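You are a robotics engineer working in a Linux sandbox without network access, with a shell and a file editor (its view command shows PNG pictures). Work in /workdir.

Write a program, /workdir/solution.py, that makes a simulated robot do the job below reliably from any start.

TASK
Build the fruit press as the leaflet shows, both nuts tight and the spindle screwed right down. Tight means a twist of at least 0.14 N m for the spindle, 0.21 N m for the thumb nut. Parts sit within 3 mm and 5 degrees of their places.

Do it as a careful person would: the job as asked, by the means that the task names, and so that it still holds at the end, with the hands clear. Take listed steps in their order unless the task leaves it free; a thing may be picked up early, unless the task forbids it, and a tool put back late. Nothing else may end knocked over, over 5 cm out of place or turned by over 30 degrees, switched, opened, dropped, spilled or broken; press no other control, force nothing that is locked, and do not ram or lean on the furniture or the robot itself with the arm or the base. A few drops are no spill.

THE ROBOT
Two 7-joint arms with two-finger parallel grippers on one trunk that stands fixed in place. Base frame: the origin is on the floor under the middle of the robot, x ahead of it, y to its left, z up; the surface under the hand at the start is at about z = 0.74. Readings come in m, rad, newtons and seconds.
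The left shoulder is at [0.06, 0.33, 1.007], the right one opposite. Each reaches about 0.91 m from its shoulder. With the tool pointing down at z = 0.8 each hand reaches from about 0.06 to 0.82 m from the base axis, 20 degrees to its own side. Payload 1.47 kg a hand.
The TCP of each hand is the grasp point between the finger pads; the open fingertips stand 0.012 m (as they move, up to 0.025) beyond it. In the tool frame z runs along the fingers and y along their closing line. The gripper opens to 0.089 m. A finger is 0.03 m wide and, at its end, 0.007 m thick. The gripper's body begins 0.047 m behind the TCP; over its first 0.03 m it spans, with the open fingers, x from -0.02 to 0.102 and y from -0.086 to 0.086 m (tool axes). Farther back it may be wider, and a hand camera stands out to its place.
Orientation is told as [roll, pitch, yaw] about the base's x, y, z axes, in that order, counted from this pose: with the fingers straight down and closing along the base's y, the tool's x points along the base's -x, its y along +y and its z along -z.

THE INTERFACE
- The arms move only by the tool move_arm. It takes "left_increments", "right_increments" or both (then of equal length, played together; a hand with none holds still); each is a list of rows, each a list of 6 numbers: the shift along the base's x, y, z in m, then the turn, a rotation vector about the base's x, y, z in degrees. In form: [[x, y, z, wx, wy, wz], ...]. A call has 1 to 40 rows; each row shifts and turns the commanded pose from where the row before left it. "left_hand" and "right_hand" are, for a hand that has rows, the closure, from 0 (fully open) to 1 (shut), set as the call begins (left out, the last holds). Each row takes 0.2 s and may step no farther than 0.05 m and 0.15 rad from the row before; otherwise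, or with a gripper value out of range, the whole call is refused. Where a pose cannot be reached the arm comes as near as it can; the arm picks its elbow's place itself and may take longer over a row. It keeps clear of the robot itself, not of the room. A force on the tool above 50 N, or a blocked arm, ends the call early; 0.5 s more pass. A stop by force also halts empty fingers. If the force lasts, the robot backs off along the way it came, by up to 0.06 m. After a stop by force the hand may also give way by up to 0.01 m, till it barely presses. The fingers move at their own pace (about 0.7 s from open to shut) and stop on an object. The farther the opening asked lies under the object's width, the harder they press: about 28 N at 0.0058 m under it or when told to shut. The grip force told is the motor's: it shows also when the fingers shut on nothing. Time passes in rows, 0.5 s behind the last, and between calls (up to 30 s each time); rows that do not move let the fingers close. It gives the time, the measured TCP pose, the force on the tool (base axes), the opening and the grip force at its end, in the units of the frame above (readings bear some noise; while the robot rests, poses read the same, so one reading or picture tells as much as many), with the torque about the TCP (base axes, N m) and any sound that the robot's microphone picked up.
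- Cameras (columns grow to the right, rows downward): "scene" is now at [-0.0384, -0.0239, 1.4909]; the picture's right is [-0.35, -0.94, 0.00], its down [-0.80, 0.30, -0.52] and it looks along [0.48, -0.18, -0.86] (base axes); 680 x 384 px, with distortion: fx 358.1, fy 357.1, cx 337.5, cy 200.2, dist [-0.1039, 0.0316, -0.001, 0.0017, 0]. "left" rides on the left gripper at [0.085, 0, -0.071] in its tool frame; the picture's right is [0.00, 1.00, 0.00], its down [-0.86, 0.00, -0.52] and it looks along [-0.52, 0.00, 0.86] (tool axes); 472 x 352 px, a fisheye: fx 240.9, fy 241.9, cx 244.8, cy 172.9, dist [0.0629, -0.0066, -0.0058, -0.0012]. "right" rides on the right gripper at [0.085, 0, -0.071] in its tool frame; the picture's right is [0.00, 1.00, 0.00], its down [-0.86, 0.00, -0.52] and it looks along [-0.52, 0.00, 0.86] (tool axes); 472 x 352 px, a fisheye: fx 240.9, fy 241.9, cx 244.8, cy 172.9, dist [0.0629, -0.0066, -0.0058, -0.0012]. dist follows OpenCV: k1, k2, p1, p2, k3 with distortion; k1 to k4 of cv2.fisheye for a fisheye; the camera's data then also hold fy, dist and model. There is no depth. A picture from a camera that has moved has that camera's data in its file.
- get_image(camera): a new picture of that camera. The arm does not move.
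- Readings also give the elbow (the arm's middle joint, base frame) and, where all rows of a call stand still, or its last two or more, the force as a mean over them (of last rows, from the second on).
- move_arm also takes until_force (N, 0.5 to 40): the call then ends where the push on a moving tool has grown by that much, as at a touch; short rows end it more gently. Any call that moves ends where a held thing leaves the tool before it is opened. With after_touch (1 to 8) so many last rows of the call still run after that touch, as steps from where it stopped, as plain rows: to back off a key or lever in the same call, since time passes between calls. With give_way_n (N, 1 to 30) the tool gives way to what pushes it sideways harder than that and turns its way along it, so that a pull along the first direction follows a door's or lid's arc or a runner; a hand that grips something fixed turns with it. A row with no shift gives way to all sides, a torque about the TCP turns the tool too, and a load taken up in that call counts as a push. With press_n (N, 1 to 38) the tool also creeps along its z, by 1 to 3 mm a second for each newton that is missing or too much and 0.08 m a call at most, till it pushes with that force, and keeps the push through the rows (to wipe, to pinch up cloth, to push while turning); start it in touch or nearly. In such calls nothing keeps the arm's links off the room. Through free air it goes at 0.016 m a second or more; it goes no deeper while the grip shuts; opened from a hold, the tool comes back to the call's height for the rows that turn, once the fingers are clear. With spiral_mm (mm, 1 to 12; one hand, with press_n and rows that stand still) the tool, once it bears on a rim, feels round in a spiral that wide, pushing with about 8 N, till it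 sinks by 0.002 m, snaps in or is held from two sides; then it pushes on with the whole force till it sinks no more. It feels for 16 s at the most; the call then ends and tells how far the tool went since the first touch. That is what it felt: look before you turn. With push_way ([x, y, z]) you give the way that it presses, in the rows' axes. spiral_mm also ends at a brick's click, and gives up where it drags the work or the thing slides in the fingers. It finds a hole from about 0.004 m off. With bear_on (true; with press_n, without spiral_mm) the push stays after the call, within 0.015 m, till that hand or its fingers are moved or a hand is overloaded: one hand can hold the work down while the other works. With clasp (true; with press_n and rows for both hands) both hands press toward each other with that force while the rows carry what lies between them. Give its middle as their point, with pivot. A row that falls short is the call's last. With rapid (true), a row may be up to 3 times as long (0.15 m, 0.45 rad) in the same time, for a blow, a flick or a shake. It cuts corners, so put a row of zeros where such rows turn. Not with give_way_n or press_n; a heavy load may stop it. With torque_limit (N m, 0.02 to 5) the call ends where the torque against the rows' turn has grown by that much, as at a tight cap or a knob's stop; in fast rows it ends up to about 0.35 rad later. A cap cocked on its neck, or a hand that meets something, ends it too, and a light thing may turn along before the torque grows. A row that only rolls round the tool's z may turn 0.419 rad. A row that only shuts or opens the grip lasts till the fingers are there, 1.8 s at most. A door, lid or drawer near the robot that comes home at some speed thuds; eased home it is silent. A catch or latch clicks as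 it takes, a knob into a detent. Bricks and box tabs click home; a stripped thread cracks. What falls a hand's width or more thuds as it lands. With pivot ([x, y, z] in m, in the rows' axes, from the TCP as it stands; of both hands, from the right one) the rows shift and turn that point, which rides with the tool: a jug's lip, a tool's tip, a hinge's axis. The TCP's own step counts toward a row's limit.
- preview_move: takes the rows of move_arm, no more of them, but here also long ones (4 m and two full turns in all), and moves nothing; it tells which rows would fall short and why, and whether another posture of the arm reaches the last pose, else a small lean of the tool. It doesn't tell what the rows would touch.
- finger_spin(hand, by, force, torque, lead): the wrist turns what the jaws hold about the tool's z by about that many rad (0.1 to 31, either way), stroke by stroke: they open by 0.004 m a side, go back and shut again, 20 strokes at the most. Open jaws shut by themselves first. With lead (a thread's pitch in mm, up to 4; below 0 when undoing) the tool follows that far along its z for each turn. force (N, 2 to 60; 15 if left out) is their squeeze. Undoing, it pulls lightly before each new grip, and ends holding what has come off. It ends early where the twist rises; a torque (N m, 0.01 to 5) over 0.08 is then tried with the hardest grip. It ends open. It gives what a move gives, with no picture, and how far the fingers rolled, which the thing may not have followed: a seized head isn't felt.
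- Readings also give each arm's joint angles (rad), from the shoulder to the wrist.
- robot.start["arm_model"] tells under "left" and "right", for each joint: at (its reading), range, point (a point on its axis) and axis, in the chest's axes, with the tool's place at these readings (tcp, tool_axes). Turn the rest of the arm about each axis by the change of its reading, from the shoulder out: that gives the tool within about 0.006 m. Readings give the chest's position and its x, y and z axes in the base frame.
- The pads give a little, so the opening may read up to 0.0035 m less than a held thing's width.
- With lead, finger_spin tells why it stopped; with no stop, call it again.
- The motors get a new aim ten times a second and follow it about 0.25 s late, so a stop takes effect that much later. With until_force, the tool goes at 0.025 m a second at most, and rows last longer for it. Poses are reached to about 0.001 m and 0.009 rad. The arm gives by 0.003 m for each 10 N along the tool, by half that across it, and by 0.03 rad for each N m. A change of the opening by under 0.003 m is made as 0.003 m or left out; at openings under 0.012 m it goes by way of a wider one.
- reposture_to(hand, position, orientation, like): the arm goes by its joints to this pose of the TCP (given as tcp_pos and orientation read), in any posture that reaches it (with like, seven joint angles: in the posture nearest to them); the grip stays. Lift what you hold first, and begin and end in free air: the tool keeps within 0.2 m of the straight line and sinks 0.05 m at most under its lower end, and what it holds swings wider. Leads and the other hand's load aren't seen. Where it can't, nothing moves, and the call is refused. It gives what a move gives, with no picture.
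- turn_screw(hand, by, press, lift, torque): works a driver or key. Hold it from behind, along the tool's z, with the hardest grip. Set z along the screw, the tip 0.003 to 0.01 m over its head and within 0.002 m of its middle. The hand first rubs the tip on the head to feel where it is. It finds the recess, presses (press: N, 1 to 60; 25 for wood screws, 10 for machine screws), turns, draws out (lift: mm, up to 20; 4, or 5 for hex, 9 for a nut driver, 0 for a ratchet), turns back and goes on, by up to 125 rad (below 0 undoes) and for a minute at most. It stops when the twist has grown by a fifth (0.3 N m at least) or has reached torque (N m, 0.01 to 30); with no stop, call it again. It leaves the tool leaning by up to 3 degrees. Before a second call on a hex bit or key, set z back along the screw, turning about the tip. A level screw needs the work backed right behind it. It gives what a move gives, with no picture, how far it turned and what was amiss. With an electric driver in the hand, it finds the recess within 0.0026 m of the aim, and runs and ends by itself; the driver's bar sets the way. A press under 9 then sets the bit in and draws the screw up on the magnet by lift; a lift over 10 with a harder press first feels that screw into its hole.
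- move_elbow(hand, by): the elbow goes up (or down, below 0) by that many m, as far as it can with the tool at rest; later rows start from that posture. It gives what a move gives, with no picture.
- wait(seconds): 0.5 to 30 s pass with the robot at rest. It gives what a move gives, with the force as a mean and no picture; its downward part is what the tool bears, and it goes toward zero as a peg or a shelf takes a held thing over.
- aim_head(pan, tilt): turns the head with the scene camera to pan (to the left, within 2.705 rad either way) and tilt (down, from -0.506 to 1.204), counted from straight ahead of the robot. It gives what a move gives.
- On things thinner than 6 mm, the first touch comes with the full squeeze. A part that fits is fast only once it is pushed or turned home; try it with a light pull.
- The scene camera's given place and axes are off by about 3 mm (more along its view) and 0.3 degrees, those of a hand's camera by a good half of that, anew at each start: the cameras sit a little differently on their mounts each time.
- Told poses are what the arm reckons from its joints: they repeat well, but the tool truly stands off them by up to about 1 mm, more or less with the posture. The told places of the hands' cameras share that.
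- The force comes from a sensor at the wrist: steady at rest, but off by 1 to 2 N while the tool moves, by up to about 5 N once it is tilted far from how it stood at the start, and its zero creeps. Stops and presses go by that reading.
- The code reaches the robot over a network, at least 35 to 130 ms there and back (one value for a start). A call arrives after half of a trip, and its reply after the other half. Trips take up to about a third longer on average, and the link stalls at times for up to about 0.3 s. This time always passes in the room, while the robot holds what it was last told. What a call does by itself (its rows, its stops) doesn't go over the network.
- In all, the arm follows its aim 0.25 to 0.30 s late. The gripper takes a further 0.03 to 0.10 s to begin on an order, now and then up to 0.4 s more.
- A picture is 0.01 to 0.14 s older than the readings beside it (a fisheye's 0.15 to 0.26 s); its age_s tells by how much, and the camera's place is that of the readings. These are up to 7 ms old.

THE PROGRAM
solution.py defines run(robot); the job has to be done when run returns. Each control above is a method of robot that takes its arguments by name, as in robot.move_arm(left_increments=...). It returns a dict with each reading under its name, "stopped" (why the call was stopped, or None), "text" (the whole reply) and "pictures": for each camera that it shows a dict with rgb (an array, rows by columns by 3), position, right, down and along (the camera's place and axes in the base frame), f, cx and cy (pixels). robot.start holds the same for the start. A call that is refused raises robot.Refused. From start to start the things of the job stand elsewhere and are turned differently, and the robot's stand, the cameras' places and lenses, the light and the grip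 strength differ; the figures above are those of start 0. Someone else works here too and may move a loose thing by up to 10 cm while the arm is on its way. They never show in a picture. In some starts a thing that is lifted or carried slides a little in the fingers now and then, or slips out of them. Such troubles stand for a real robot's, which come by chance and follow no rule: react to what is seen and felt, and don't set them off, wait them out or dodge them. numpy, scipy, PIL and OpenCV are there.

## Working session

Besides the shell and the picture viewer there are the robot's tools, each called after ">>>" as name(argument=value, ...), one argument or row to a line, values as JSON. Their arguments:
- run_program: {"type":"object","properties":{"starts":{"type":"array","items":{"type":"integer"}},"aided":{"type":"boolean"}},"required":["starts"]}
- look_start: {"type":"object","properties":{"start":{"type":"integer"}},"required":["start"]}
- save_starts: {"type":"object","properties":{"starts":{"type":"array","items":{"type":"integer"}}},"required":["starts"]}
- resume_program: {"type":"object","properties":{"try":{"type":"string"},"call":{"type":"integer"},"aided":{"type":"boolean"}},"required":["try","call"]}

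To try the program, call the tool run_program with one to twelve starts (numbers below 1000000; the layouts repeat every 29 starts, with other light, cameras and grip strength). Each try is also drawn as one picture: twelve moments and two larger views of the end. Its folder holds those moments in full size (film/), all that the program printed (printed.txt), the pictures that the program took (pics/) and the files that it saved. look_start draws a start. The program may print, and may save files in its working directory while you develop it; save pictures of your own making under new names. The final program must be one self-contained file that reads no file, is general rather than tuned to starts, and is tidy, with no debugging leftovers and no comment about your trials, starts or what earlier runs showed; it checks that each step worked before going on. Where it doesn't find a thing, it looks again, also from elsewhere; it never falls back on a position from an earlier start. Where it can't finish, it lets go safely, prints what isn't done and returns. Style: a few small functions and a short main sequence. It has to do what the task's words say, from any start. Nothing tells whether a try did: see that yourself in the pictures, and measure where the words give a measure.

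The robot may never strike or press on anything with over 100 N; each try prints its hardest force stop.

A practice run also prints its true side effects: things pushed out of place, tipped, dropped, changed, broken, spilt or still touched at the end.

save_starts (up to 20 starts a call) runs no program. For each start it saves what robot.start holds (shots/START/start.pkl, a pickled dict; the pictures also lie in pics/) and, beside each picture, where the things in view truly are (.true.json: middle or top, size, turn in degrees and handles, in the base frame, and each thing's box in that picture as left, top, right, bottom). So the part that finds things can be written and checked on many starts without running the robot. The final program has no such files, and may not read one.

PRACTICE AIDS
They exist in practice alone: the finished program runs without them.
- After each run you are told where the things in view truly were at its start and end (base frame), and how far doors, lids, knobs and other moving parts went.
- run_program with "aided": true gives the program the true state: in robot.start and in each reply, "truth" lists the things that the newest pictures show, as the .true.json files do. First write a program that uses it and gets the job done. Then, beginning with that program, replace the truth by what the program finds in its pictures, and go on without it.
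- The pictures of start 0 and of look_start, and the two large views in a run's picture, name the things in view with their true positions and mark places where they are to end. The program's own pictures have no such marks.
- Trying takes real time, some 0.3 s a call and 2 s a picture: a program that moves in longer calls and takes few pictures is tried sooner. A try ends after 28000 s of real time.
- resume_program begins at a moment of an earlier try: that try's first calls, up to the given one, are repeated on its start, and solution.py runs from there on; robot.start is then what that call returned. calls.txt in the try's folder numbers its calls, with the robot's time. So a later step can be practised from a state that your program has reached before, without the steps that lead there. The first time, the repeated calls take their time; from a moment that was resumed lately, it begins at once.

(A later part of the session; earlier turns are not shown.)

```bash
cd /workdir; cat src/steps.py src/main.py
```

```text
# ---------------------------------------------------------------- picking and placing

PROBES = [(0, 0), (0, 0), *(around(1.5 * MM, angle)[:2] for angle in (0, 180, 90, 270))]


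def hover(bench, plan):
    """Look at the thing from just above. Returns how it has shifted from where the plan expects it."""
    hand, thing, planned = plan.hand, plan.thing, plan.thing.pose
    seen, lying = bench.rack if thing in bench.racked() else thing, tilt_of(planned) < 170
    views = [look_at(bench, hand, (planned @ thing.middle)[:3, 3])] if lying else []
    travel(bench, hand, backed(plan.pick, APPROACH), opening=plan.grip.wide)
    pose, match = refit(bench, seen, [*views, hand.look()], seen.pose, (2, 2, 1, 1, 1, 1.5) if lying else (3, 3, 0, 0, 0, 1.5 * (thing.period > 90)))
    log("hover", seen.name, match, (pose - seen.pose)[:3, 3] / MM, turn_of(pose @ inverse(seen.pose)))
    if match < (0.33 if bench.mishaps else 0.45):
        raise Trouble("it is not where it was")
    bench.put(seen, pose)
    return thing.pose @ inverse(planned)


def close_on(hand, tool, grip):
    """Feel the last way to a pose and close the fingers on what should be there."""
    hand.line_up(backed(tool, 28 * MM), tool[:3, 3])
    short = hand.creep(tool, force=4)
    width = hand.grip(0) if short < 3 * MM else 0
    log("gripped", short / MM, width / MM, hand.read("contact_force"))
    if not -3 * MM < width - grip.width < 2 * MM:
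        hand.grip(grip.wide)
        hand.move(backed(tool, APPROACH), pace=0.5)
        raise Trouble("the grip has failed")


def take(bench, plan):
    """Grip a thing and lift it."""
    hand = plan.hand
    if hand.mount is None:
        calibrate(bench, hand)
    change = hover(bench, plan)
    close_on(hand, change @ plan.pick, plan.grip)
    hand.held, plan.thing.pose = plan.grip.pose, None
    hand.move(*(change @ pose for pose in plan.lift[:1] + plan.lift[3::2] + plan.lift[-1:]), pace=0.6)


def in_hand(hand, thing):
    """Measure how a thing sits in the fingers, from the edges that stay when the hand moves.
    Returns the views taken, or none if they do not show it."""
    views, here = [hand.look()], hand.pose
    inward = bearing_of(hand.shoulder - here[:3, 3]) + 180 * (hand.wrist(here)[0] < 0.3)
    for turn in (-40, 40):
        hand.move(shifted(here, *around(0.035, inward + turn)))
        views.append(hand.look())
    overlay = copy.copy(views[0])
    overlay.images = [view.image for view in views]

    def match_from(*pitches, slide=0):
        held = shifted(hand.held, slide)
        pads = frame(apply(held, (0, 0, 0.015)), (0, 0, bearing_of(held[:3, 1]) - 90))
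        slips = [(0, 0, z, 0, pitch, 0) for z in (0, -2.5, -5, -8) for pitch in sorted({*pitches, *np.negative(pitches)}, key=abs)]
        return fit([overlay], thing.shape, here @ inverse(held), (), (1, 0.5, 2, 1, 2, 1), pads, slips)

    pose, match = match_from(0, 2, 4.5, 8)
    if match < 0.6:
        slid = [match_from(0, slide=slide) for slide in np.arange(-100, 101, 4) * MM if thing.shape is BAR]
        pose, match = max((pose, match), match_from(*range(11, 30, 3)), *slid, key=lambda found: found[1] + 0.1 * (found[0] is pose))
    log("in hand", thing.name, match, "foot", (hand.held @ inverse(here) @ pose)[:3, 3] / MM, turn_of(hand.held @ inverse(here) @ pose), true_gap(hand, thing, pose, here))
    if match < (0.55 if thing.shape is BAR else 0.42):
        return []
    hand.held = inverse(pose) @ here
    return views


def lower(plan, place):
    """Lower the held thing through the mouth of its seat till it bears. Tells whether it may be let go."""
    hand, thing, seat = plan.hand, plan.thing, plan.seat
    home, depth = place @ hand.held, seat.depth
    corners = apply(shifted(place, z=depth + 4 * MM), np.multiply([thing.shape.low, thing.shape.high], (1, 1, 0)))
    hand.line_up(shifted(home, z=depth + 4 * MM), corners)
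    hand.creep(shifted(home, z=depth - 8 * MM), force=3, step=1.5 * MM)
    log("mouth", (hand.pose - home)[:3, 3] / MM - (0, 0, depth / MM), turn_of(hand.pose @ inverse(home)), hand.read("contact_force"))
    if seat.threaded or thing.shape is BAR and (hand.pose - home)[2, 3] > depth - 5 * MM:
        hand.feel_in()
        log("felt", (hand.pose - home)[:3, 3] / MM, hand.read("contact_force"), hand.latest["stopped"], extras(hand.latest))
    if seat.threaded and (hand.pose - home)[2, 3] < -15 * MM:
        raise Trouble("it slides over the thread")
    if seat.threaded:
        short = hand.creep(shifted(hand.pose, z=15 * MM), force=6, step=2 * MM)
        log("pulled", short / MM, hand.read("contact_force"), hand.latest["stopped"])
        return short > 11 * MM
    if (hand.pose - home)[2, 3] < depth - 3 * MM:
        hand.creep(shifted(hand.pose, z=(home - hand.pose)[2, 3] - 4 * MM), force=8, step=3 * MM)
    log("touch", (hand.pose - home)[:3, 3] / MM, hand.read("contact_force"), hand.read("grip_width") / MM, (hand.pose - place @ plan.grip.pose)[2, 3] / MM)
    slides_home = thing.shape is STAVE and (hand.pose - place @ plan.grip.pose)[2, 3] < depth - 3.5 * MM
    arrived = (hand.pose - home)[2, 3] < 4.5 * MM and np.linalg.norm(turn_of(hand.pose @ inverse(home))) < 6
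    hand.move(shifted(hand.pose, z=1.5 * MM))
    return arrived or slides_home


def enter(bench, plan):
    """Bring the held thing into its seat."""
    hand, thing, anchor = plan.hand, plan.thing, plan.seat.anchor
    stand = hand.base if anchor is bench.base else anchor.pose
    for probe in PROBES:
        travel(bench, hand, bench.sky(plan.goal @ hand.held, (thing, hand.held)), (thing, hand.held))
        if not (views := in_hand(hand, thing)):
            continue
        home = stand @ plan.place @ hand.held
        if bench.room(hand, plan.goal @ hand.held, plan.grip.shut, thing) < -3 * MM or hand.wrist(home)[0] > FULL_STRETCH + 5 * MM:
            raise Trouble("it has slid too far in the fingers")
        above = hand.within_reach(shifted(home, z=plan.seat.depth + 9 * MM))
        travel(bench, hand, shifted(above, z=15 * MM), (thing, hand.held))
        if hand.creep(above, force=4) > 4 * MM:
            continue
        views.append(hand.look())
        for view in views:
            view.blockers.append((thing.shape, view.tool @ inverse(hand.held)))
        shape, others = bench.looks(anchor)
        seen, match = fit(views, shape, stand, others, (1, 1, 0.5, 0, 0, 0.1))
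        log("anchor", match, (seen - stand)[:3, 3] / MM, turn_of(seen @ inverse(stand)))
        if lower(plan, seen @ plan.place @ frame((*probe, 0))):
            return
    raise Trouble("it does not go in")


def arc(tool, thing, held):
    """A way down to just above a pose, which lays the held thing level again if it has swung down."""
    out = overhang(tool, thing, held)
    return [shifted(tool, *out[:2] * (1 - cos), np.linalg.norm(out) * sin + 15 * MM) for cos, sin, _ in (around(1, a) for a in (90, 60, 30, 0))]


def set_down(bench, hand, thing, tool):
    """Lower the held thing onto the table."""
    path = arc(tool, thing, hand.held)
    travel(bench, hand, bench.sky(path[0], (thing, hand.held)), (thing, hand.held))
    short = hand.creep(*path, force=6)
    if short > 0.04 + np.linalg.norm(overhang(tool, thing, hand.held)):
        raise Trouble("something is in the way")
    if short < 4 * MM:
        hand.creep(shifted(tool, z=-4 * MM), force=3, step=1.5 * MM)
    log("set down", (hand.pose - tool)[:3, 3] / MM, hand.read("contact_force"))


def let_go(bench, plan):
    hand = plan.hand
    hand.held = None
    hand.grip(plan.grip.loose)
    hand.move(backed(hand.pose, 0.04) if plan.thing is bench.spindle else shifted(hand.pose, z=0.04), pace=0.6)


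def put_aside(bench, plan):
    """Leave the held thing on a free spot."""
    hand, thing = plan.hand, plan.thing

    def cost(tool):
        rooms = [gap(thing.shape, pose @ inverse(hand.held), bench.bodies()) for pose in arc(tool, thing, hand.held)]
        return strain(hand, tool) + crowding(min(bench.room(hand, tool, plan.grip.loose), *rooms))

    tools = [stop.places[0] @ twin @ hand.held for stop in bench.table_stops(thing) for twin in thing.twins]
    set_down(bench, hand, thing, min(sorted(tools, key=functools.partial(strain, hand))[:60], key=cost))
    let_go(bench, plan)


def inspect(bench, hand, thing):
    """Measure a thing where it was left: from where the hand is and, if in doubt, from all round."""
    views, turns = [hand.look()], (0, -6, 6, -12, 12, -18, 18) if thing is bench.spindle else (0,)
    for doubt in (False, True):
        views += look_around(bench, hand, (thing.pose @ thing.middle)[:3, 3]) if doubt else []
        pose, match = fit(views, thing.shape, thing.pose, bench.bodies(thing), (1.5, 1.5, 3, 1, 1, 2), thing.middle,
                          [(0, 0, 0, 0, 0, turn) for turn in turns])
        log("sits", thing.name, match, (pose - thing.pose)[:3, 3] / MM, turn_of(pose @ inverse(thing.pose)))
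        if match > 0.45:
            return pose
    raise Trouble("it is not as it was left")


def put(bench, plan):
    """Bring the held thing home, let go and see that it sits there."""
    hand, thing = plan.hand, plan.thing
    if plan.seat.anchor is bench.table:
        set_down(bench, hand, thing, plan.goal @ hand.held)
    else:
        enter(bench, plan)
    let_go(bench, plan)
    thing.pose = plan.goal
    if thing.shape is NUT and not plan.seat.threaded:
        return find_again(bench, thing, None)
    pose = inspect(bench, hand, thing)
    if apart(pose @ thing.middle, plan.goal @ thing.middle) > 7 * MM:
        raise Trouble("it is not home")
    if plan.seat.threaded:
        thing.pose = plan.goal @ yawed(turn_of(inverse(plan.goal) @ pose)[2])


def lies_at(bench, thing, pose):
    """Look for a thing at a pose, or somewhat higher or lower, and note it if it is there."""
    views = look_around(bench, bench.right, (pose @ thing.middle)[:3, 3])
    found, match = fit(views, thing.shape, pose, bench.bodies(thing), (1.5, 1.5, 3, 1, 1, 2), thing.middle,
                       [(0, 0, z, 0, 0, 0) for z in sorted(range(-20, 21, 4), key=abs)])
    log("lies at", thing.name, match, (found - pose)[:3, 3] / MM, turn_of(found @ inverse(pose)))
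    if there := match > (0.6 if thing.shape is STAVE else 0.5):
        thing.pose = found
    return there


def find_again(bench, thing, near, expected=None):
    """Forget where a thing was and look for it: at a pose where it is expected, near a point, or anywhere."""
    if thing in bench.racked():
        locate(bench, bench.rack, bench.rack.pose[:3, 3])
    near = (near if thing.pose is None else thing.pose[:3, 3]) * (1, 1, 0) + (0, 0, TABLE_Z)
    thing.pose = None
    if expected is None or np.linalg.norm((expected[:3, 3] - near)[:2]) > 0.06 + thing.shape.radius or not lies_at(bench, thing, expected):
        locate(bench, thing, near)


def recover(bench, plan):
    """After a mishap: put down what is still held, and find the thing again."""
    hand = plan.hand
    for _ in range(3):
        if hand.held is not None and hand.read("grip_width") > plan.grip.width / 2:
            with contextlib.suppress(Trouble):
                put_aside(bench, plan)
    hand.held = None
    find_again(bench, plan.thing, hand.pose[:3, 3], plan.goal if plan.seat.depth else None)


def drag(bench, hand, tool, way):
    """Set the fingertips on a thing and draw it along."""
    travel(bench, hand, shifted(tool, z=0.03), opening=0)
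    short = hand.creep(shifted(tool, z=-0.02), force=3)
    hand.creep(*(shifted(hand.pose, *way[:2] * share, -2 * MM) for share in (0, 1)), force=20)
    log("dragged", hand.side, way / MM, short / MM, hand.read("contact_force"), hand.latest["stopped"])
    hand.move(shifted(hand.pose, z=0.02), pace=0.5)


def free(bench, things):
    """Where no way is found: make room round one of the things, another each time, and find it again."""
    stuck = [thing for thing in things if thing.fallen or thing.shape is NUT] or things
    thing = stuck[bench.mishaps.count(None) % len(stuck)]
    if thing.pose is not None and (thing.fallen or thing.shape is NUT) and (way_out := next(ways_out(bench, thing), None)):
        drag(bench, *way_out)
    find_again(bench, thing, bench.base.pose[:3, 3])


def install(bench, things, seat):
    """Bring one of the things into a seat, if possible one that lies in the way. Returns which."""
    for _ in range(16):
        plan, first = None, bench.strays(things) if bench.mishaps.count(None) % 3 < 2 else []
        try:
            plan = next_leg(bench, first or [thing for thing in things if thing.pose is not None], seat)
            log("PLAN", plan.thing.name, plan.seat.anchor.name, plan.place[:3, 3] / MM, desc(plan))
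            take(bench, plan)
            put(bench, plan)
            if plan.seat is seat:
                bench.mishaps = []
                return plan.thing
        except Trouble as trouble:
            print(f"{things[0].name}: {trouble}")
            if bench.mishaps.count(None) > 4 and not plan:
                raise
            bench.mishaps += [plan.hand, plan.grip] if plan else [None]
            with contextlib.suppress(Trouble):
                recover(bench, plan) if plan else free(bench, first or things)
    raise Trouble("it could not be put in its place")


# ---------------------------------------------------------------- screwing

def tighten(bench, thing, grip, pitch, stroke, torque, height):
    """Screw a nut or the spindle down from above until it is tight at its height over the base."""
    hand = bench.right
    thing.pose, match = fit(look_around(bench, hand, (thing.pose @ thing.middle)[:3, 3]), thing.shape, thing.pose, bench.bodies(thing),
                            (1, 1, 2, 0, 0, 5 * (thing.period > 90)), thing.middle)
    axis = thing.pose[:2, 3]
    log("axis", match, apply(inverse(bench.base.pose), thing.pose[:3, 3]) / MM)
    for _ in range(16):
        tool = min((thing.pose @ twin @ grip.pose for twin in thing.twins), key=lambda pose: abs(hand.wrist(pose)[1] - 55))
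        if np.linalg.norm((tool - hand.pose)[:2, 3]) > 5 * MM or hand.contorted():
            travel(bench, hand, backed(tool, 28 * MM), opening=grip.wide)
        close_on(hand, tool, grip)
        by = stroke or np.radians(hand.wrist(tool)[1] + 125)
        reply = hand.call("finger_spin", hand=hand.side, by=by, lead=pitch / MM, torque=torque, force=20)
        left = hand.pose @ inverse(grip.pose)
        thing.pose = frame((*axis, left[2, 3]), (0, 0, bearing_of(left[:3, 0])))
        log("spun", by, hand.wrist(hand.pose)[1], (thing.pose[2, 3] - TABLE_Z) / MM, reply["stopped"], extras(reply))
        hand.move(backed(hand.pose, 28 * MM), opening=grip.wide)
        seen = inspect(bench, hand, thing)
        thing.pose = frame((*axis, seen[2, 3]), (0, 0, bearing_of(seen[:3, 0])))
        if reply["stopped"] and (seen - bench.base.pose)[2, 3] < height + 4 * MM:
            return
    raise Trouble("it does not get tight")


# ---------------------------------------------------------------- the job

def on_base(bench, z, depth, at=(0, 0), yaws=(0,), threaded=False):
    return Seat(bench.base, [frame(np.multiply((*at, z), MM), (0, 0, yaw)) for yaw in yaws], depth * MM, threaded)


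def mount(bench, thing, seat):
    locate(bench, thing, thing.pose[:3, 3])
    install(bench, [thing], seat)
    save(bench, thing.name.replace(" ", "_"))


def mount_staves(bench):
    """The slots by the posts take a stave held by its edges, so two end staves are freed first."""
    loose = list(bench.staves)
    locate(bench, bench.rack, bench.rack.pose[:3, 3])
    for angle in (0, 30, 90, 270, 60, 330, 300, 120, 150, 180, 210, 240):
        choice = loose if angle > 30 else [stave for stave in loose if bench.staves.index(stave) in (2, 3, 8, 9)]
        loose.remove(install(bench, choice, on_base(bench, 34, 16, around(55, angle)[:2], [angle + 90])))
    save(bench, "staves")


def screw_on(bench, thing, seat, grip, **thread):
    """Start a nut or the spindle on its thread and tighten it. If it comes off, it is started anew."""
    for attempt in range(3):
        if not (attempt and lies_at(bench, thing, thing.pose)):
            mount(bench, thing, seat)
        try:
            return tighten(bench, thing, grip, **thread)
        except Trouble as trouble:
            print(f"{thing.name}: {trouble}")
            bench.right.grip(grip.wide)
    raise Trouble("it could not be tightened")


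def mount_nut(bench, nut, side):
    seat = on_base(bench, 208, 6, (0, side * 100), threaded=True)
    screw_on(bench, nut, seat, NUT_GRIPS[3], pitch=1.5 * MM, stroke=30, torque=0.3, height=199 * MM)


def mount_spindle(bench):
    seat = on_base(bench, 198, 2, yaws=range(0, 180, 20), threaded=True)
    screw_on(bench, bench.spindle, seat, SPINDLE_GRIPS[0], pitch=4 * MM, stroke=None, torque=0.21, height=181 * MM)


def run(robot):
    bench = Bench(robot)
    steps = {
        "finding the parts": lambda: survey(bench),
        "plate": lambda: mount(bench, bench.plate, on_base(bench, 34, 16)),
        "block": lambda: mount(bench, bench.block, on_base(bench, 48, 28)),
        "staves": lambda: mount_staves(bench),
        "black hoop": lambda: mount(bench, bench.black_hoop, on_base(bench, 50, 94)),
        "red hoop": lambda: mount(bench, bench.red_hoop, on_base(bench, 126, 18)),
        "crossbar": lambda: mount(bench, bench.bar, on_base(bench, 184, 30, yaws=[90])),
        "first thumb nut": lambda: mount_nut(bench, bench.nuts[0], -1),
        "second thumb nut": lambda: mount_nut(bench, bench.nuts[1], 1),
        "spindle": lambda: mount_spindle(bench),
    }
    for number, (name, step) in enumerate(steps.items()):
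        try:
            step()
        except Trouble as trouble:
            print(f"Stopped at the step '{name}': {trouble}. Not done: {', '.join(list(steps)[number:])}.")
            break
    park(bench)
```

```bash
cd /workdir; cat src/geometry.py src/parts.py src/vision.py src/hand.py
```

```text
import contextlib
import copy
import dataclasses
import functools
import itertools

import cv2
import numpy as np
from scipy.spatial import KDTree
from scipy.spatial.transform import Rotation

MM = 0.001


class Trouble(Exception):
    """A step did not go as it should."""


# ---------------------------------------------------------------- frames and shapes

def frame(at=(0, 0, 0), turn=(0, 0, 0)):
    """A pose as a 4x4 matrix, from a place and a rotation vector in degrees."""
    pose = np.eye(4)
    pose[:3, :3] = Rotation.from_rotvec(turn, degrees=True).as_matrix()
    pose[:3, 3] = at
    return pose


def yawed(degrees):
    return frame(turn=(0, 0, degrees))


def shifted(pose, x=0.0, y=0.0, z=0.0):
    return frame((x, y, z)) @ pose


def inverse(pose):
    return np.linalg.inv(pose)


def apply(pose, points):
    return np.asarray(points) @ pose[:3, :3].T + pose[:3, 3]


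def turn_of(pose):
    return Rotation.from_matrix(pose[:3, :3]).as_rotvec(degrees=True)


def around(radius, degrees, z=0):
    return radius * np.cos(np.radians(degrees)), radius * np.sin(np.radians(degrees)), z


def bearing_of(vector):
    return np.degrees(np.arctan2(vector[1], vector[0]))


def wrapped(degrees):
    return (degrees + 180) % 360 - 180


def apart(one, other):
    return np.linalg.norm(one[:3, 3] - other[:3, 3])


def both(make):
    return [make(-1), make(1)]


class Solid:
    """A box or a rod, or a hole of that form, within a part. Sizes and places are in mm."""

    def __init__(self, size, heights, at=(0, 0, 0), turn=(0, 0, 0), hole=False, seen=True):
        self.round, self.hole, self.seen = np.isscalar(size), hole, seen
        self.half = np.r_[np.broadcast_to(size, 2), heights[1] - heights[0]] * MM / 2
        self.pose = frame(np.multiply(at, MM), turn) @ frame((0, 0, np.mean(heights) * MM))
        self.back = inverse(self.pose)

    def distance(self, points):
        over = np.abs(self.back[:3, :3] @ points.T + self.back[:3, 3:])
        over = [np.hypot(*over[:2]), over[2]] if self.round else over
        over = over - self.half[int(self.round):, None]
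        return np.sqrt((np.maximum(over, 0) ** 2).sum(0)) + np.minimum(over.max(0), 0)

    def edges(self, eye, step):
        """Points along the edges and the outline seen from the eye, and their directions."""
        points, ways, lines = [], [], []
        if self.round:
            radius, height = self.half[1:]
            angle = np.linspace(0, 2 * np.pi, max(12, round(6.3 * radius / step)), endpoint=False)
            for z in (-height, height):
                points.append(np.c_[radius * np.cos(angle), radius * np.sin(angle), 0 * angle + z])
                ways.append(np.c_[-np.sin(angle), np.cos(angle), 0 * angle])
            x, y, _ = apply(self.back, eye)
            spread = np.degrees(np.arccos(radius / max(radius, np.hypot(x, y))))
            if not self.hole:
                lines = both(lambda s: (around(radius, bearing_of((x, y)) + s * spread), 2))
        else:
            for axis, a, b in itertools.product(range(3), (-1, 1), (-1, 1)):
                lines.append((np.roll([0, a, b], axis) * self.half, axis))
        for middle, axis in lines:
            count = max(1, round(2 * self.half[axis] / step))
            along = (2 * np.arange(count) + 1 - count) / (count + 0.5) * self.half[axis]
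            points.append(middle + np.outer(along, np.eye(3)[axis]))
            ways.append(np.tile(np.eye(3)[axis], (count, 1)))
        return apply(self.pose, np.vstack(points)), np.vstack(ways) @ self.pose[:3, :3].T


class Shape:
    """Solids and holes, taken in their order. `points` lie along all of its edges."""

    def __init__(self, *solids):
        self.solids = solids
        points = np.vstack([solid.edges(eye, 4 * MM)[0] for solid in solids for eye in np.diag((9, 9, 0))[:1 + solid.round]])
        self.low, self.high = points.min(0), points.max(0)
        self.middle = (self.low + self.high) / 2
        self.radius = np.linalg.norm(points - self.middle, axis=1).max()
        self.points = points[np.abs(self.distance(points)) < 0.2 * MM]

    def distance(self, points, horizon=0.02):
        """The signed distance of points from the shape, up to a horizon."""
        near = np.all((points > self.low - horizon) & (points < self.high + horizon), -1)
        result, close = np.full(near.shape, float(horizon)), points[near]
        gaps = result[near]
        for solid in self.solids if len(close) else ():
            own = solid.distance(close)
            gaps = np.maximum(gaps, -own) if solid.hole else np.minimum(gaps, own)
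        result[near] = gaps
        return result

    def edges(self, eye, step):
        points, ways = map(np.vstack, zip(*(solid.edges(eye, step) for solid in self.solids if solid.seen)))
        real = np.abs(self.distance(points)) < 0.2 * MM
        return points[real], ways[real]


def hidden(eye, points, bodies):
    """Which points lie behind one of the bodies, given as (shape, pose) pairs."""
    length = np.linalg.norm(eye - points, axis=1, keepdims=True)
    steps = np.c_[np.arange(1, 30, 2) * MM + 0 * length, 0.032 + np.linspace(0, 1, 70) * (length - 0.07)]
    rays = points[:, None] + (steps / length)[..., None] * (eye - points)[:, None]
    behind = np.zeros(len(points), bool)
    for shape, pose in bodies:
        behind[~behind] = shape.distance(apply(inverse(pose), rays[~behind]), 0).min(1) < -0.2 * MM
    return behind


def gap(shape, pose, bodies):
    """The least distance between a shape and the bodies, below 0 where they overlap."""
    least, places = 0.02, inverse(pose) @ np.reshape([place for _, place in bodies], (-1, 4, 4))
    middles = np.reshape([apply(place, other.middle) for (other, _), place in zip(bodies, places)], (-1, 3))
    for (other, _), place, distance in zip(bodies, places, shape.distance(middles, 0.4)):
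        if distance < other.radius + least:
            horizon = max(least, 0)
            least = min(least, other.distance(apply(inverse(place), shape.points), horizon).min(),
                        shape.distance(apply(place, other.points), horizon).min())
    return least


# ---------------------------------------------------------------- the kit

TABLE_Z = 0.74
BASE = Shape(*both(lambda s: Solid((100, 40), (0, 7), (0, s * 94, 0))),
             *both(lambda s: Solid((40, 24), (7, 32), (0, s * 100, 0))),
             Solid((30, 22), (28, 37), (-101, 0, 0), seen=False),
             Solid(176, (30, 46)), Solid(168, (34, 47), hole=True),
             Solid(136, (34, 50)), Solid(90, (34, 50), hole=True),
             *[Solid((12.6, 22.6), (34, 50), around(55, a), (0, 0, a), hole=True) for a in range(0, 360, 30)],
             *both(lambda s: Solid(14, (32, 184), (0, s * 100, 0))),
             *both(lambda s: Solid(7, (184, 214), (0, s * 100, 0))))
PLATE = Shape(Solid(87.5, (0, 14.5)), Solid(24, (14, 42)))
BLOCK = Shape(Solid(44, (0, 131)), Solid(25, (-1, 29), hole=True, seen=False))
SOCKET = Shape(Solid(25, (-0.5, 0)))
STAVE_SIZES = ((22, 12), (3, 107)), ((19, 9), (0, 110))
STAVE = Shape(*[Solid(*sizes) for sizes in STAVE_SIZES])
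LUGS = both(lambda s: Solid((20, 14), (2, 18), (s * 74, 0, 0)))
BLACK_HOOP = Shape(*LUGS, Solid(134, (0, 18)), Solid(126, (0, 18), hole=True), Solid(126, (-30, 50), hole=True, seen=False))
RED_HOOP = Shape(*LUGS, Solid(132, (0, 21)), Solid(126, (0, 18), hole=True), Solid(100, (17, 21), hole=True),
                 Solid(100, (-30, 50), hole=True, seen=False))
BAR = Shape(Solid((232, 32), (0, 16)), Solid(14.5, (0, 16), hole=True),
            *both(lambda s: Solid(8.4, (0, 16), (s * 100, 0, 0), hole=True)))
NUT = Shape(Solid(18, (0, 6), seen=False), Solid(18, (0, 0.1)), Solid(28, (6, 18)), Solid(8, (0, 18), hole=True))
BOSS = Shape(Solid(18, (-0.5, 0)))
SPINDLE = Shape(Solid(13.2, (0, 48)), Solid(24.3, (47.5, 66)), Solid(20.5, (47.5, 68)),
                Solid(13.6, (-45, 45), (0, 0, 57.5), (0, 90, 0)))
HOLDER = Shape(Solid((70, 60), (0, 30)), Solid(15, (4, 30), hole=True))
POCKETS = [frame((x * MM, y * MM, 6 * MM)) for x in range(-85, 86, 34) for y in (-36, 36)]
RACK = Shape(Solid((223, 118), (0, 17)), *[Solid((23, 13), (0, 11), p[:3, 3] / MM, hole=True) for p in POCKETS])
LEAFLET = Shape(Solid((60, 450), (0, 370), (26, 0, -15), (0, 30, 0)))


def flipped(shape):
    """The turn that stands a shape on its head."""
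    return frame((0, 0, shape.low[2] + shape.high[2]), (180, 0, 0))


def resting(shape, tilt, roll=0, z=0):
    """A shape rolled about its z and tipped over, its middle over the origin and its lowest point at z mm."""
    pose = frame(turn=(tilt, 0, 0)) @ frame(-shape.middle, (0, 0, roll))
    return shifted(pose, z=z * MM - apply(pose, shape.points)[:, 2].min())


FALLEN_BLOCK = [resting(BLOCK, tilt) for tilt in (90, 75)]
FALLEN_NUT = [resting(NUT, tilt) for tilt in (180, 90)]
FALLEN_STAVE = [resting(STAVE, tilt, roll, z) for tilt, z in ((90, 0), (90, 18), (90, 50), (77, 0), (66, 0)) for roll in (0, 90)]
FALLEN_STAVE += [resting(STAVE, tilt, 0, z) for tilt, z in ((0, 6), (0, 18), (0, 34), (13, 6), (13, 42), (50, 15))]
LYING_SPINDLE = [frame((0, 0, 12.5 * MM), (-84, 0, 0)) @ frame((0, 0, -58 * MM), (0, 0, roll)) for roll in (-6, 6)]

# Bounds of redness, blueness and brightness, counted from the table's.
RED = (0.3, 3), (-0.6, 1), (-3, 1)
HANDLE = (0.22, 3), (-0.8, 0.2), (-3, 1)
BLACK = (-1, -0.08), (0.08, 2), (-3, -0.2)
STEEL = (-1, -0.08), (0.12, 2), (-0.3, 3)
PAPER = (-1, -0.08), (0.12, 2), (0.2, 3)
BRASS = (-0.05, 0.3), (-3, -0.3), (-1, 3)
DARK_WOOD = (0.06, 0.3), (-0.45, -0.06), (-1, 0.4)
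PALE_WOOD = (0, 0.25), (-0.45, -0.06), (-0.3, 1)
BRIGHT_WOOD = (-0.05, 0.08), (-0.35, -0.04), (0.12, 1)


# ---------------------------------------------------------------- pictures

def table_grid(low, high, step):
    xs, ys = np.meshgrid(np.arange(low[0], high[0], step), np.arange(low[1], high[1], step), indexing="ij")
    return np.stack([xs, ys, 0 * xs + TABLE_Z], -1)


class View:
    """A picture with its camera. `blockers` are the (shape, pose) pairs that ride in front of it."""

    def __init__(self, picture, mount, blockers):
        self.lens, self.mount, self.blockers, self.tool = picture, mount, blockers, blockers[0][1]
        self.told = frame(picture["position"])
        axes = np.array([picture[name] for name in ("right", "down", "along")]).T
        self.told[:3, :3] = Rotation.from_matrix(axes).as_matrix()
        self.image = cv2.GaussianBlur(picture["rgb"].astype(np.float32), (0, 0), 0.6)
        self.images = [self.image]
        red, green, blue = np.moveaxis(np.log(self.image + 6), -1, 0)
        self.tones = np.stack([red - green, blue - green, green], -1)
        pixels = self.project(table_grid((0.25, -0.75), (0.85, 0.4), 0.01))
        self.tones -= np.median(self.sample(pixels, self.tones)[self.sample(pixels, self.clear()) > 0.5], 0)

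    @property
    def pose(self):
        return self.told @ self.mount

    def project(self, points, camera=None):
        x, y, z = np.moveaxis(apply(inverse(self.pose if camera is None else camera), points), -1, 0)
        radius = np.hypot(x, y) + 1e-9
        angle = np.minimum(np.arctan2(radius, z), 1.3)
        scale = angle * np.polyval([*self.lens["dist"][::-1], 1], angle ** 2) / radius
        return np.stack([self.lens["cx"] + self.lens["f"] * x * scale, self.lens["cy"] + self.lens["fy"] * y * scale], -1)

    def inside(self, pixels, margin=6):
        return np.all((pixels > margin) & (pixels < np.subtract(self.image.shape[1::-1], margin)), -1)

    def sample(self, pixels, image):
        return cv2.remap(image, pixels.astype(np.float32), None, cv2.INTER_LINEAR, borderMode=cv2.BORDER_CONSTANT)

    def clear(self, others=()):
        """A mask of the pixels that show neither the hand nor one of the other bodies."""
        mask = np.pad(np.ones(np.subtract(self.image.shape[:2], 8), np.float32), 4)
        for shape, pose in [*self.blockers, *others]:
            for solid in [solid for solid in shape.solids if solid.distance(apply(inverse(pose), [self.pose[:3, 3]])) > 0.03]:
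                pixels = self.project(apply(pose, solid.edges(np.ones(3), 5 * MM)[0]))
                if not solid.hole and self.inside(pixels).any():
                    cv2.fillConvexPoly(mask, cv2.convexHull(np.int32(pixels[self.inside(pixels, -40)] + 0.5)), 0)
        return cv2.erode(mask, np.ones((3, 3)))

    def outline(self, shape, pose, others, step):
        """The edge points of a shape that this picture should show, in the shape's own frame."""
        eye = self.pose[:3, 3]
        points, ways = shape.edges(apply(inverse(pose), eye), step)
        keep = self.inside(self.project(apply(pose, points)))
        keep[keep] = ~hidden(eye, apply(pose, points[keep]), [(shape, pose), *self.blockers, *others])
        return points[keep], ways[keep]

    def nearest_edges(self, pixels, normals, reach):
        """For each pixel, how far along its normal an edge lies in all images, and how clear it is."""
        offsets = np.arange(-reach - 1, reach + 1.1, 0.5)
        line = pixels[:, None] + offsets[:, None] * normals[:, None]
        along = normals[:, None, ::-1] * (1, -1)
        profile = np.mean([[self.sample(line + side * along, image) for image in self.images] for side in (-1.2, 0, 1.2)], 0)
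        slopes = np.linalg.norm(profile[:, :, 2:] - profile[:, :, :-2], axis=-1) / (profile.mean((2, 3))[..., None] + 30)
        slope = 1 / np.mean(1 / (slopes + 1e-4), 0)
        before, here, after = slope[:, :-2], slope[:, 1:-1], slope[:, 2:]
        peaks = np.where((here >= before) & (here > after), here, 0)
        best = np.argmax(np.sqrt(peaks) * np.exp(-(offsets[2:-2] / reach) ** 2), axis=1)
        before, here, after, peak = (a[np.arange(len(best)), best] for a in (before, here, after, peaks))
        between = np.clip(0.25 * (before - after) / np.minimum(before - 2 * here + after, -1e-6), -0.25, 0.25)
        return offsets[2:-2][best] + between, np.clip((peak - 0.02) / 0.06, 0, 1)


def adjust(views, shape, model, spread, others, start, reaches):
    """Find the values for which model(view, values), a pose and a camera, lays a shape's edges on
    those in the pictures. Returns them and how well the edges that fix them show, from 0 to 1."""
    values, step = np.array(start, float), np.linalg.norm(shape.high - shape.low) / 70
    outlines = [(view, *view.outline(shape, model(view, values)[0], others, step)) for view in views]
    outlines = [outline for outline in outlines if len(outline[1]) > 5]
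    if not outlines:
        return values, 0.0

    def pixels_of(view, points, change=0):
        pose, camera = model(view, values + change)
        return view.project(apply(pose, points), camera)

    for reach in reaches:
        rows = []
        for view, points, ways in outlines:
            pixels = pixels_of(view, points)
            normals = (pixels_of(view, points + ways * step) - pixels)[:, ::-1] * (1, -1)
            spacing = np.linalg.norm(normals, axis=1, keepdims=True) + 1e-9
            normals /= spacing
            slopes = [((pixels_of(view, points, change / 100) - pixels) * normals).sum(1) * 100 for change in np.diag(spread)]
            rows.append(np.column_stack([*view.nearest_edges(pixels, normals, reach), np.minimum(spacing, 2), *slopes]))
        gaps, clarity, share, slopes = np.split(np.vstack(rows), [1, 2, 3], axis=1)
        change, so_far, prior = np.zeros((len(spread), 1)), (values / np.maximum(spread, 1e-9))[:, None], np.eye(len(spread))
        for _ in range(6):
            weighted = slopes * share * clarity / (1 + ((gaps - slopes @ change) / (0.3 * reach)) ** 2)
            change = np.linalg.solve(weighted.T @ slopes + prior, weighted.T @ gaps - so_far)
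        values = values + change[:, 0] * spread
    leverage = (share * slopes @ np.linalg.inv(slopes.T @ (share * slopes) + prior) * slopes).sum(1, keepdims=True)
    return values, float(np.average(clarity * np.exp(-(gaps - slopes @ change) ** 2), weights=leverage + 1e-12))


def nudged(pose, values, pivot):
    """A pose shifted (mm) and turned (degrees) in the axes of a pivot."""
    return pivot @ frame(values[:3] * MM, values[3:6]) @ inverse(pivot) @ pose


def fit(views, shape, pose, others, spread, pivot=np.eye(4), starts=((0,) * 6,), reaches=(4, 3, 2, 1.5, 1.5)):
    """The pose near the given one that matches the pictures best, and how well it does. `spread` tells how
    far it may be off along and about the axes of the pivot, a frame within the shape."""
    pivot = pose @ pivot
    tries = [adjust(views, shape, lambda view, v: (nudged(pose, v, pivot), view.pose), spread, others, start, reaches)
             for start in starts]
    values, match = max(tries, key=lambda found: found[1] + 0.06 * (found is tries[0]))
    return nudged(pose, values, pivot), match


# ---------------------------------------------------------------- the hands

FULL_OPENING = 88.8 * MM
FULL_STRETCH = 0.637
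DOWN = frame(turn=(0, 180, 0))
STILL = [0.0] * 6


def aimed(at, bearing=0.0, lean=0.0):
    """A tool pose, fingers down, its camera side toward a bearing and leaning to that side."""
    return frame(at, (0, 0, bearing + 180)) @ frame(turn=(0, -lean, 0)) @ DOWN


def backed(pose, distance):
    return pose @ frame((0, 0, -distance))


def tilt_of(pose):
    return np.degrees(np.arccos(np.clip(-pose[2, 2], -1, 1)))


def finger_reach(opening):
    """How far the fingertips stand beyond the TCP."""
    return np.sqrt(0.055 ** 2 - (opening / 2 - 0.009) ** 2) - 0.030


@functools.cache
def gripper(opening):
    """The shape of the gripper in the tool frame."""
    half, tip = opening / MM / 2, finger_reach(opening) / MM
    solids = [Solid((40, 110), (-65, -46)), Solid((56, 124), (-95, -65)), Solid((74, 110), (-150, -95)),
              Solid(84, (-250, -150)), Solid((30, 36), (-135, -80), (-45, 0, 0)),
              Solid((27, 32), (-34, 0), (85, 0, -70), (0, -31, 0)), Solid((50, 14), (-125, -95), (55, 0, 0))]
    for width, thickness, start, end in ((30, 7, 40, 0), (18, 14.5, 36, 6), (28, 19, 48, 36),
                                         (22, 27, 55, 48), (22, 43, 62, 55), (22, 56 - half / 3, 85, 62)):
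        solids += both(lambda s: Solid((width, thickness), (tip - start, tip - end), (0, s * (half + thickness / 2), 0)))
    return Shape(*solids)


class Hand:
    """One arm with its gripper and camera. `latest` holds the robot's newest readings."""

    def __init__(self, robot, side, latest):
        self.robot, self.side, self.latest = robot, side, latest
        self.sign = 1 if side == "left" else -1
        self.shoulder = np.array([0.06, self.sign * 0.33, 1.007])
        self.mount = self.base = self.held = None

    def call(self, control, **arguments):
        try:
            reply = getattr(self.robot, control)(**arguments)
        except self.robot.Refused as refusal:
            raise Trouble(f"{control} was refused: {refusal}") from refusal
        self.latest.update(reply)
        return reply

    def read(self, name):
        return np.array(self.latest[f"{self.side}_{name}"])

    @property
    def pose(self):
        turn = Rotation.from_euler("xyz", self.read("orientation")).as_rotvec(degrees=True)
        return frame(self.read("tcp_pos"), turn) @ DOWN

    def wrist(self, pose):
        """For a tool pose: how far the arm stretches, and how far its last joint turns."""
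        way = (0, 0, -0.247) - apply(inverse(pose), self.shoulder)
        return np.hypot(way[2], np.hypot(way[0], way[1]) - 0.076), bearing_of(way)

    def forearm(self, pose):
        """For a tool pose: points along the forearm from the wrist on, with the elbow up."""
        stretch, twist = self.wrist(pose)
        wrist = apply(pose, around(-0.076, twist, -0.247))
        elbow = (wrist + self.shoulder) / 2 + (0, 0, np.sqrt(max(0, 0.325 ** 2 - stretch ** 2 / 4)))
        return np.linspace(wrist, elbow, 8)[:5]

    def contorted(self):
        joints = self.read("joint angles")
        return abs(joints[2]) > 0.7 or abs(joints[6]) > 2.7

    def within_reach(self, pose):
        """The pose, drawn toward the shoulder as far as the arm's length demands."""
        inward = (self.shoulder - apply(pose, (0, 0, -0.247))) * (1, 1, 0)
        for _ in range(4):
            pose = frame(inward / np.linalg.norm(inward) * max(0, self.wrist(pose)[0] - FULL_STRETCH)) @ pose
        return pose

    def split(self, pose):
        """A pose as radius and heading from the shoulder, height, swing from the vertical and twist."""
        axis, way = np.cross((0, 0, -1), pose[:3, 2]), pose[:3, 3] - self.shoulder
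        swing = axis / (np.linalg.norm(axis) + 1e-12) * tilt_of(pose)
        natural = bearing_of(apply(pose, (0, 0, -0.247)) - self.shoulder) + self.wrist(pose)[1]
        twist = natural + wrapped(bearing_of((frame(turn=-swing) @ pose)[:3, 0]) - natural)
        return np.r_[np.hypot(*way[:2]), bearing_of(way), pose[2, 3], swing, twist]

    def rows(self, poses, step, turn):
        """The increments that lead from where the tool is through the poses, in arcs about the shoulder."""
        path = [self.pose]
        for pose in poses:
            start, end = self.split(path[-1]), self.split(pose)
            change = np.abs(end - start)
            length = np.linalg.norm(change[:3] * (1, np.radians(max(start[0], end[0])), 1))
            count = int(max(length / step, (np.linalg.norm(change[3:6]) + change[6]) / turn)) + 1
            for state in np.linspace(start, end, count + 1)[1:]:
                at = self.shoulder * (1, 1, 0) + around(*state[:3])
                path.append(self.within_reach(frame(at, state[3:6]) @ aimed((0, 0, 0), state[6])))
        rows = [np.r_[(b - a)[:3, 3], turn_of(b @ inverse(a))] for a, b in zip(path, path[1:])]
        parts = [int(np.linalg.norm(row[:3]) / (1.03 * step + MM / 4)) + 1 for row in rows]
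        return [(row / count).tolist() for row, count in zip(rows, parts) for _ in range(count)]

    def play(self, rows, opening=None, **options):
        """Run rows. Returns why they were stopped, if they were."""
        if opening is not None:
            options[f"{self.side}_hand"] = float(np.clip(1 - opening / FULL_OPENING, 0, 1))
        for first in range(0, len(rows), 40):
            reply = self.call("move_arm", **{f"{self.side}_increments": rows[first:first + 40]}, **options)
            if any("out of reach" in key for key in reply):
                raise Trouble(f"the {self.side} arm fell short")
            if "left the tool" in (reply["stopped"] or ""):
                raise Trouble("it has slipped out of the fingers")
            if reply["stopped"]:
                return reply["stopped"]
        return None

    def move(self, *poses, pace=1.0, opening=None):
        """Move through free air and come to rest."""
        stopped = self.play(self.rows(poses, 0.048 * pace, 8.4 * pace) + [STILL], opening, rapid=pace > 1)
        if stopped:
            raise Trouble(stopped)

    def line_up(self, pose, points):
        """Move to a pose so closely that points, which ride with the tool there, are in their places."""
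        for _ in range(4):
            self.move(pose)
            if np.abs(apply(self.pose @ inverse(pose), points) - points)[..., :2].max() < 0.3 * MM:
                return

    def creep(self, *poses, force, step=5 * MM):
        """Move slowly till a touch. Returns how far short of the last pose that was."""
        self.play(self.rows(poses, step, 2), until_force=force)
        return apart(self.pose, poses[-1])

    def feel_in(self):
        """Press down and feel round in a spiral for the hole."""
        self.play([STILL] * 2, press_n=9, spiral_mm=3.5, push_way=[0, 0, -1])

    def grip(self, opening):
        self.play([STILL], opening)
        return float(self.read("grip_width"))

    def reposture(self, pose):
        """Go to a pose with the elbow up and the wrist mid-range."""
        heading, twist = np.radians(self.split(pose)[[1, 6]])
        with contextlib.suppress(Trouble):
            self.call("reposture_to", hand=self.side, position=pose[:3, 3].tolist(),
                      orientation=Rotation.from_matrix((pose @ DOWN)[:3, :3]).as_euler("xyz").tolist(),
                      like=[-self.sign * heading, 0, 0, 1.8, 0, 1.0, self.sign * (twist - heading)])

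    def look(self):
        picture = self.call("get_image", camera=self.side)["pictures"][self.side]
        mount = np.eye(4) if self.mount is None else self.mount
        return View(picture, mount, [(gripper(round(max(0, self.read("grip_width") - 1.5 * MM), 3)), self.pose)])
```

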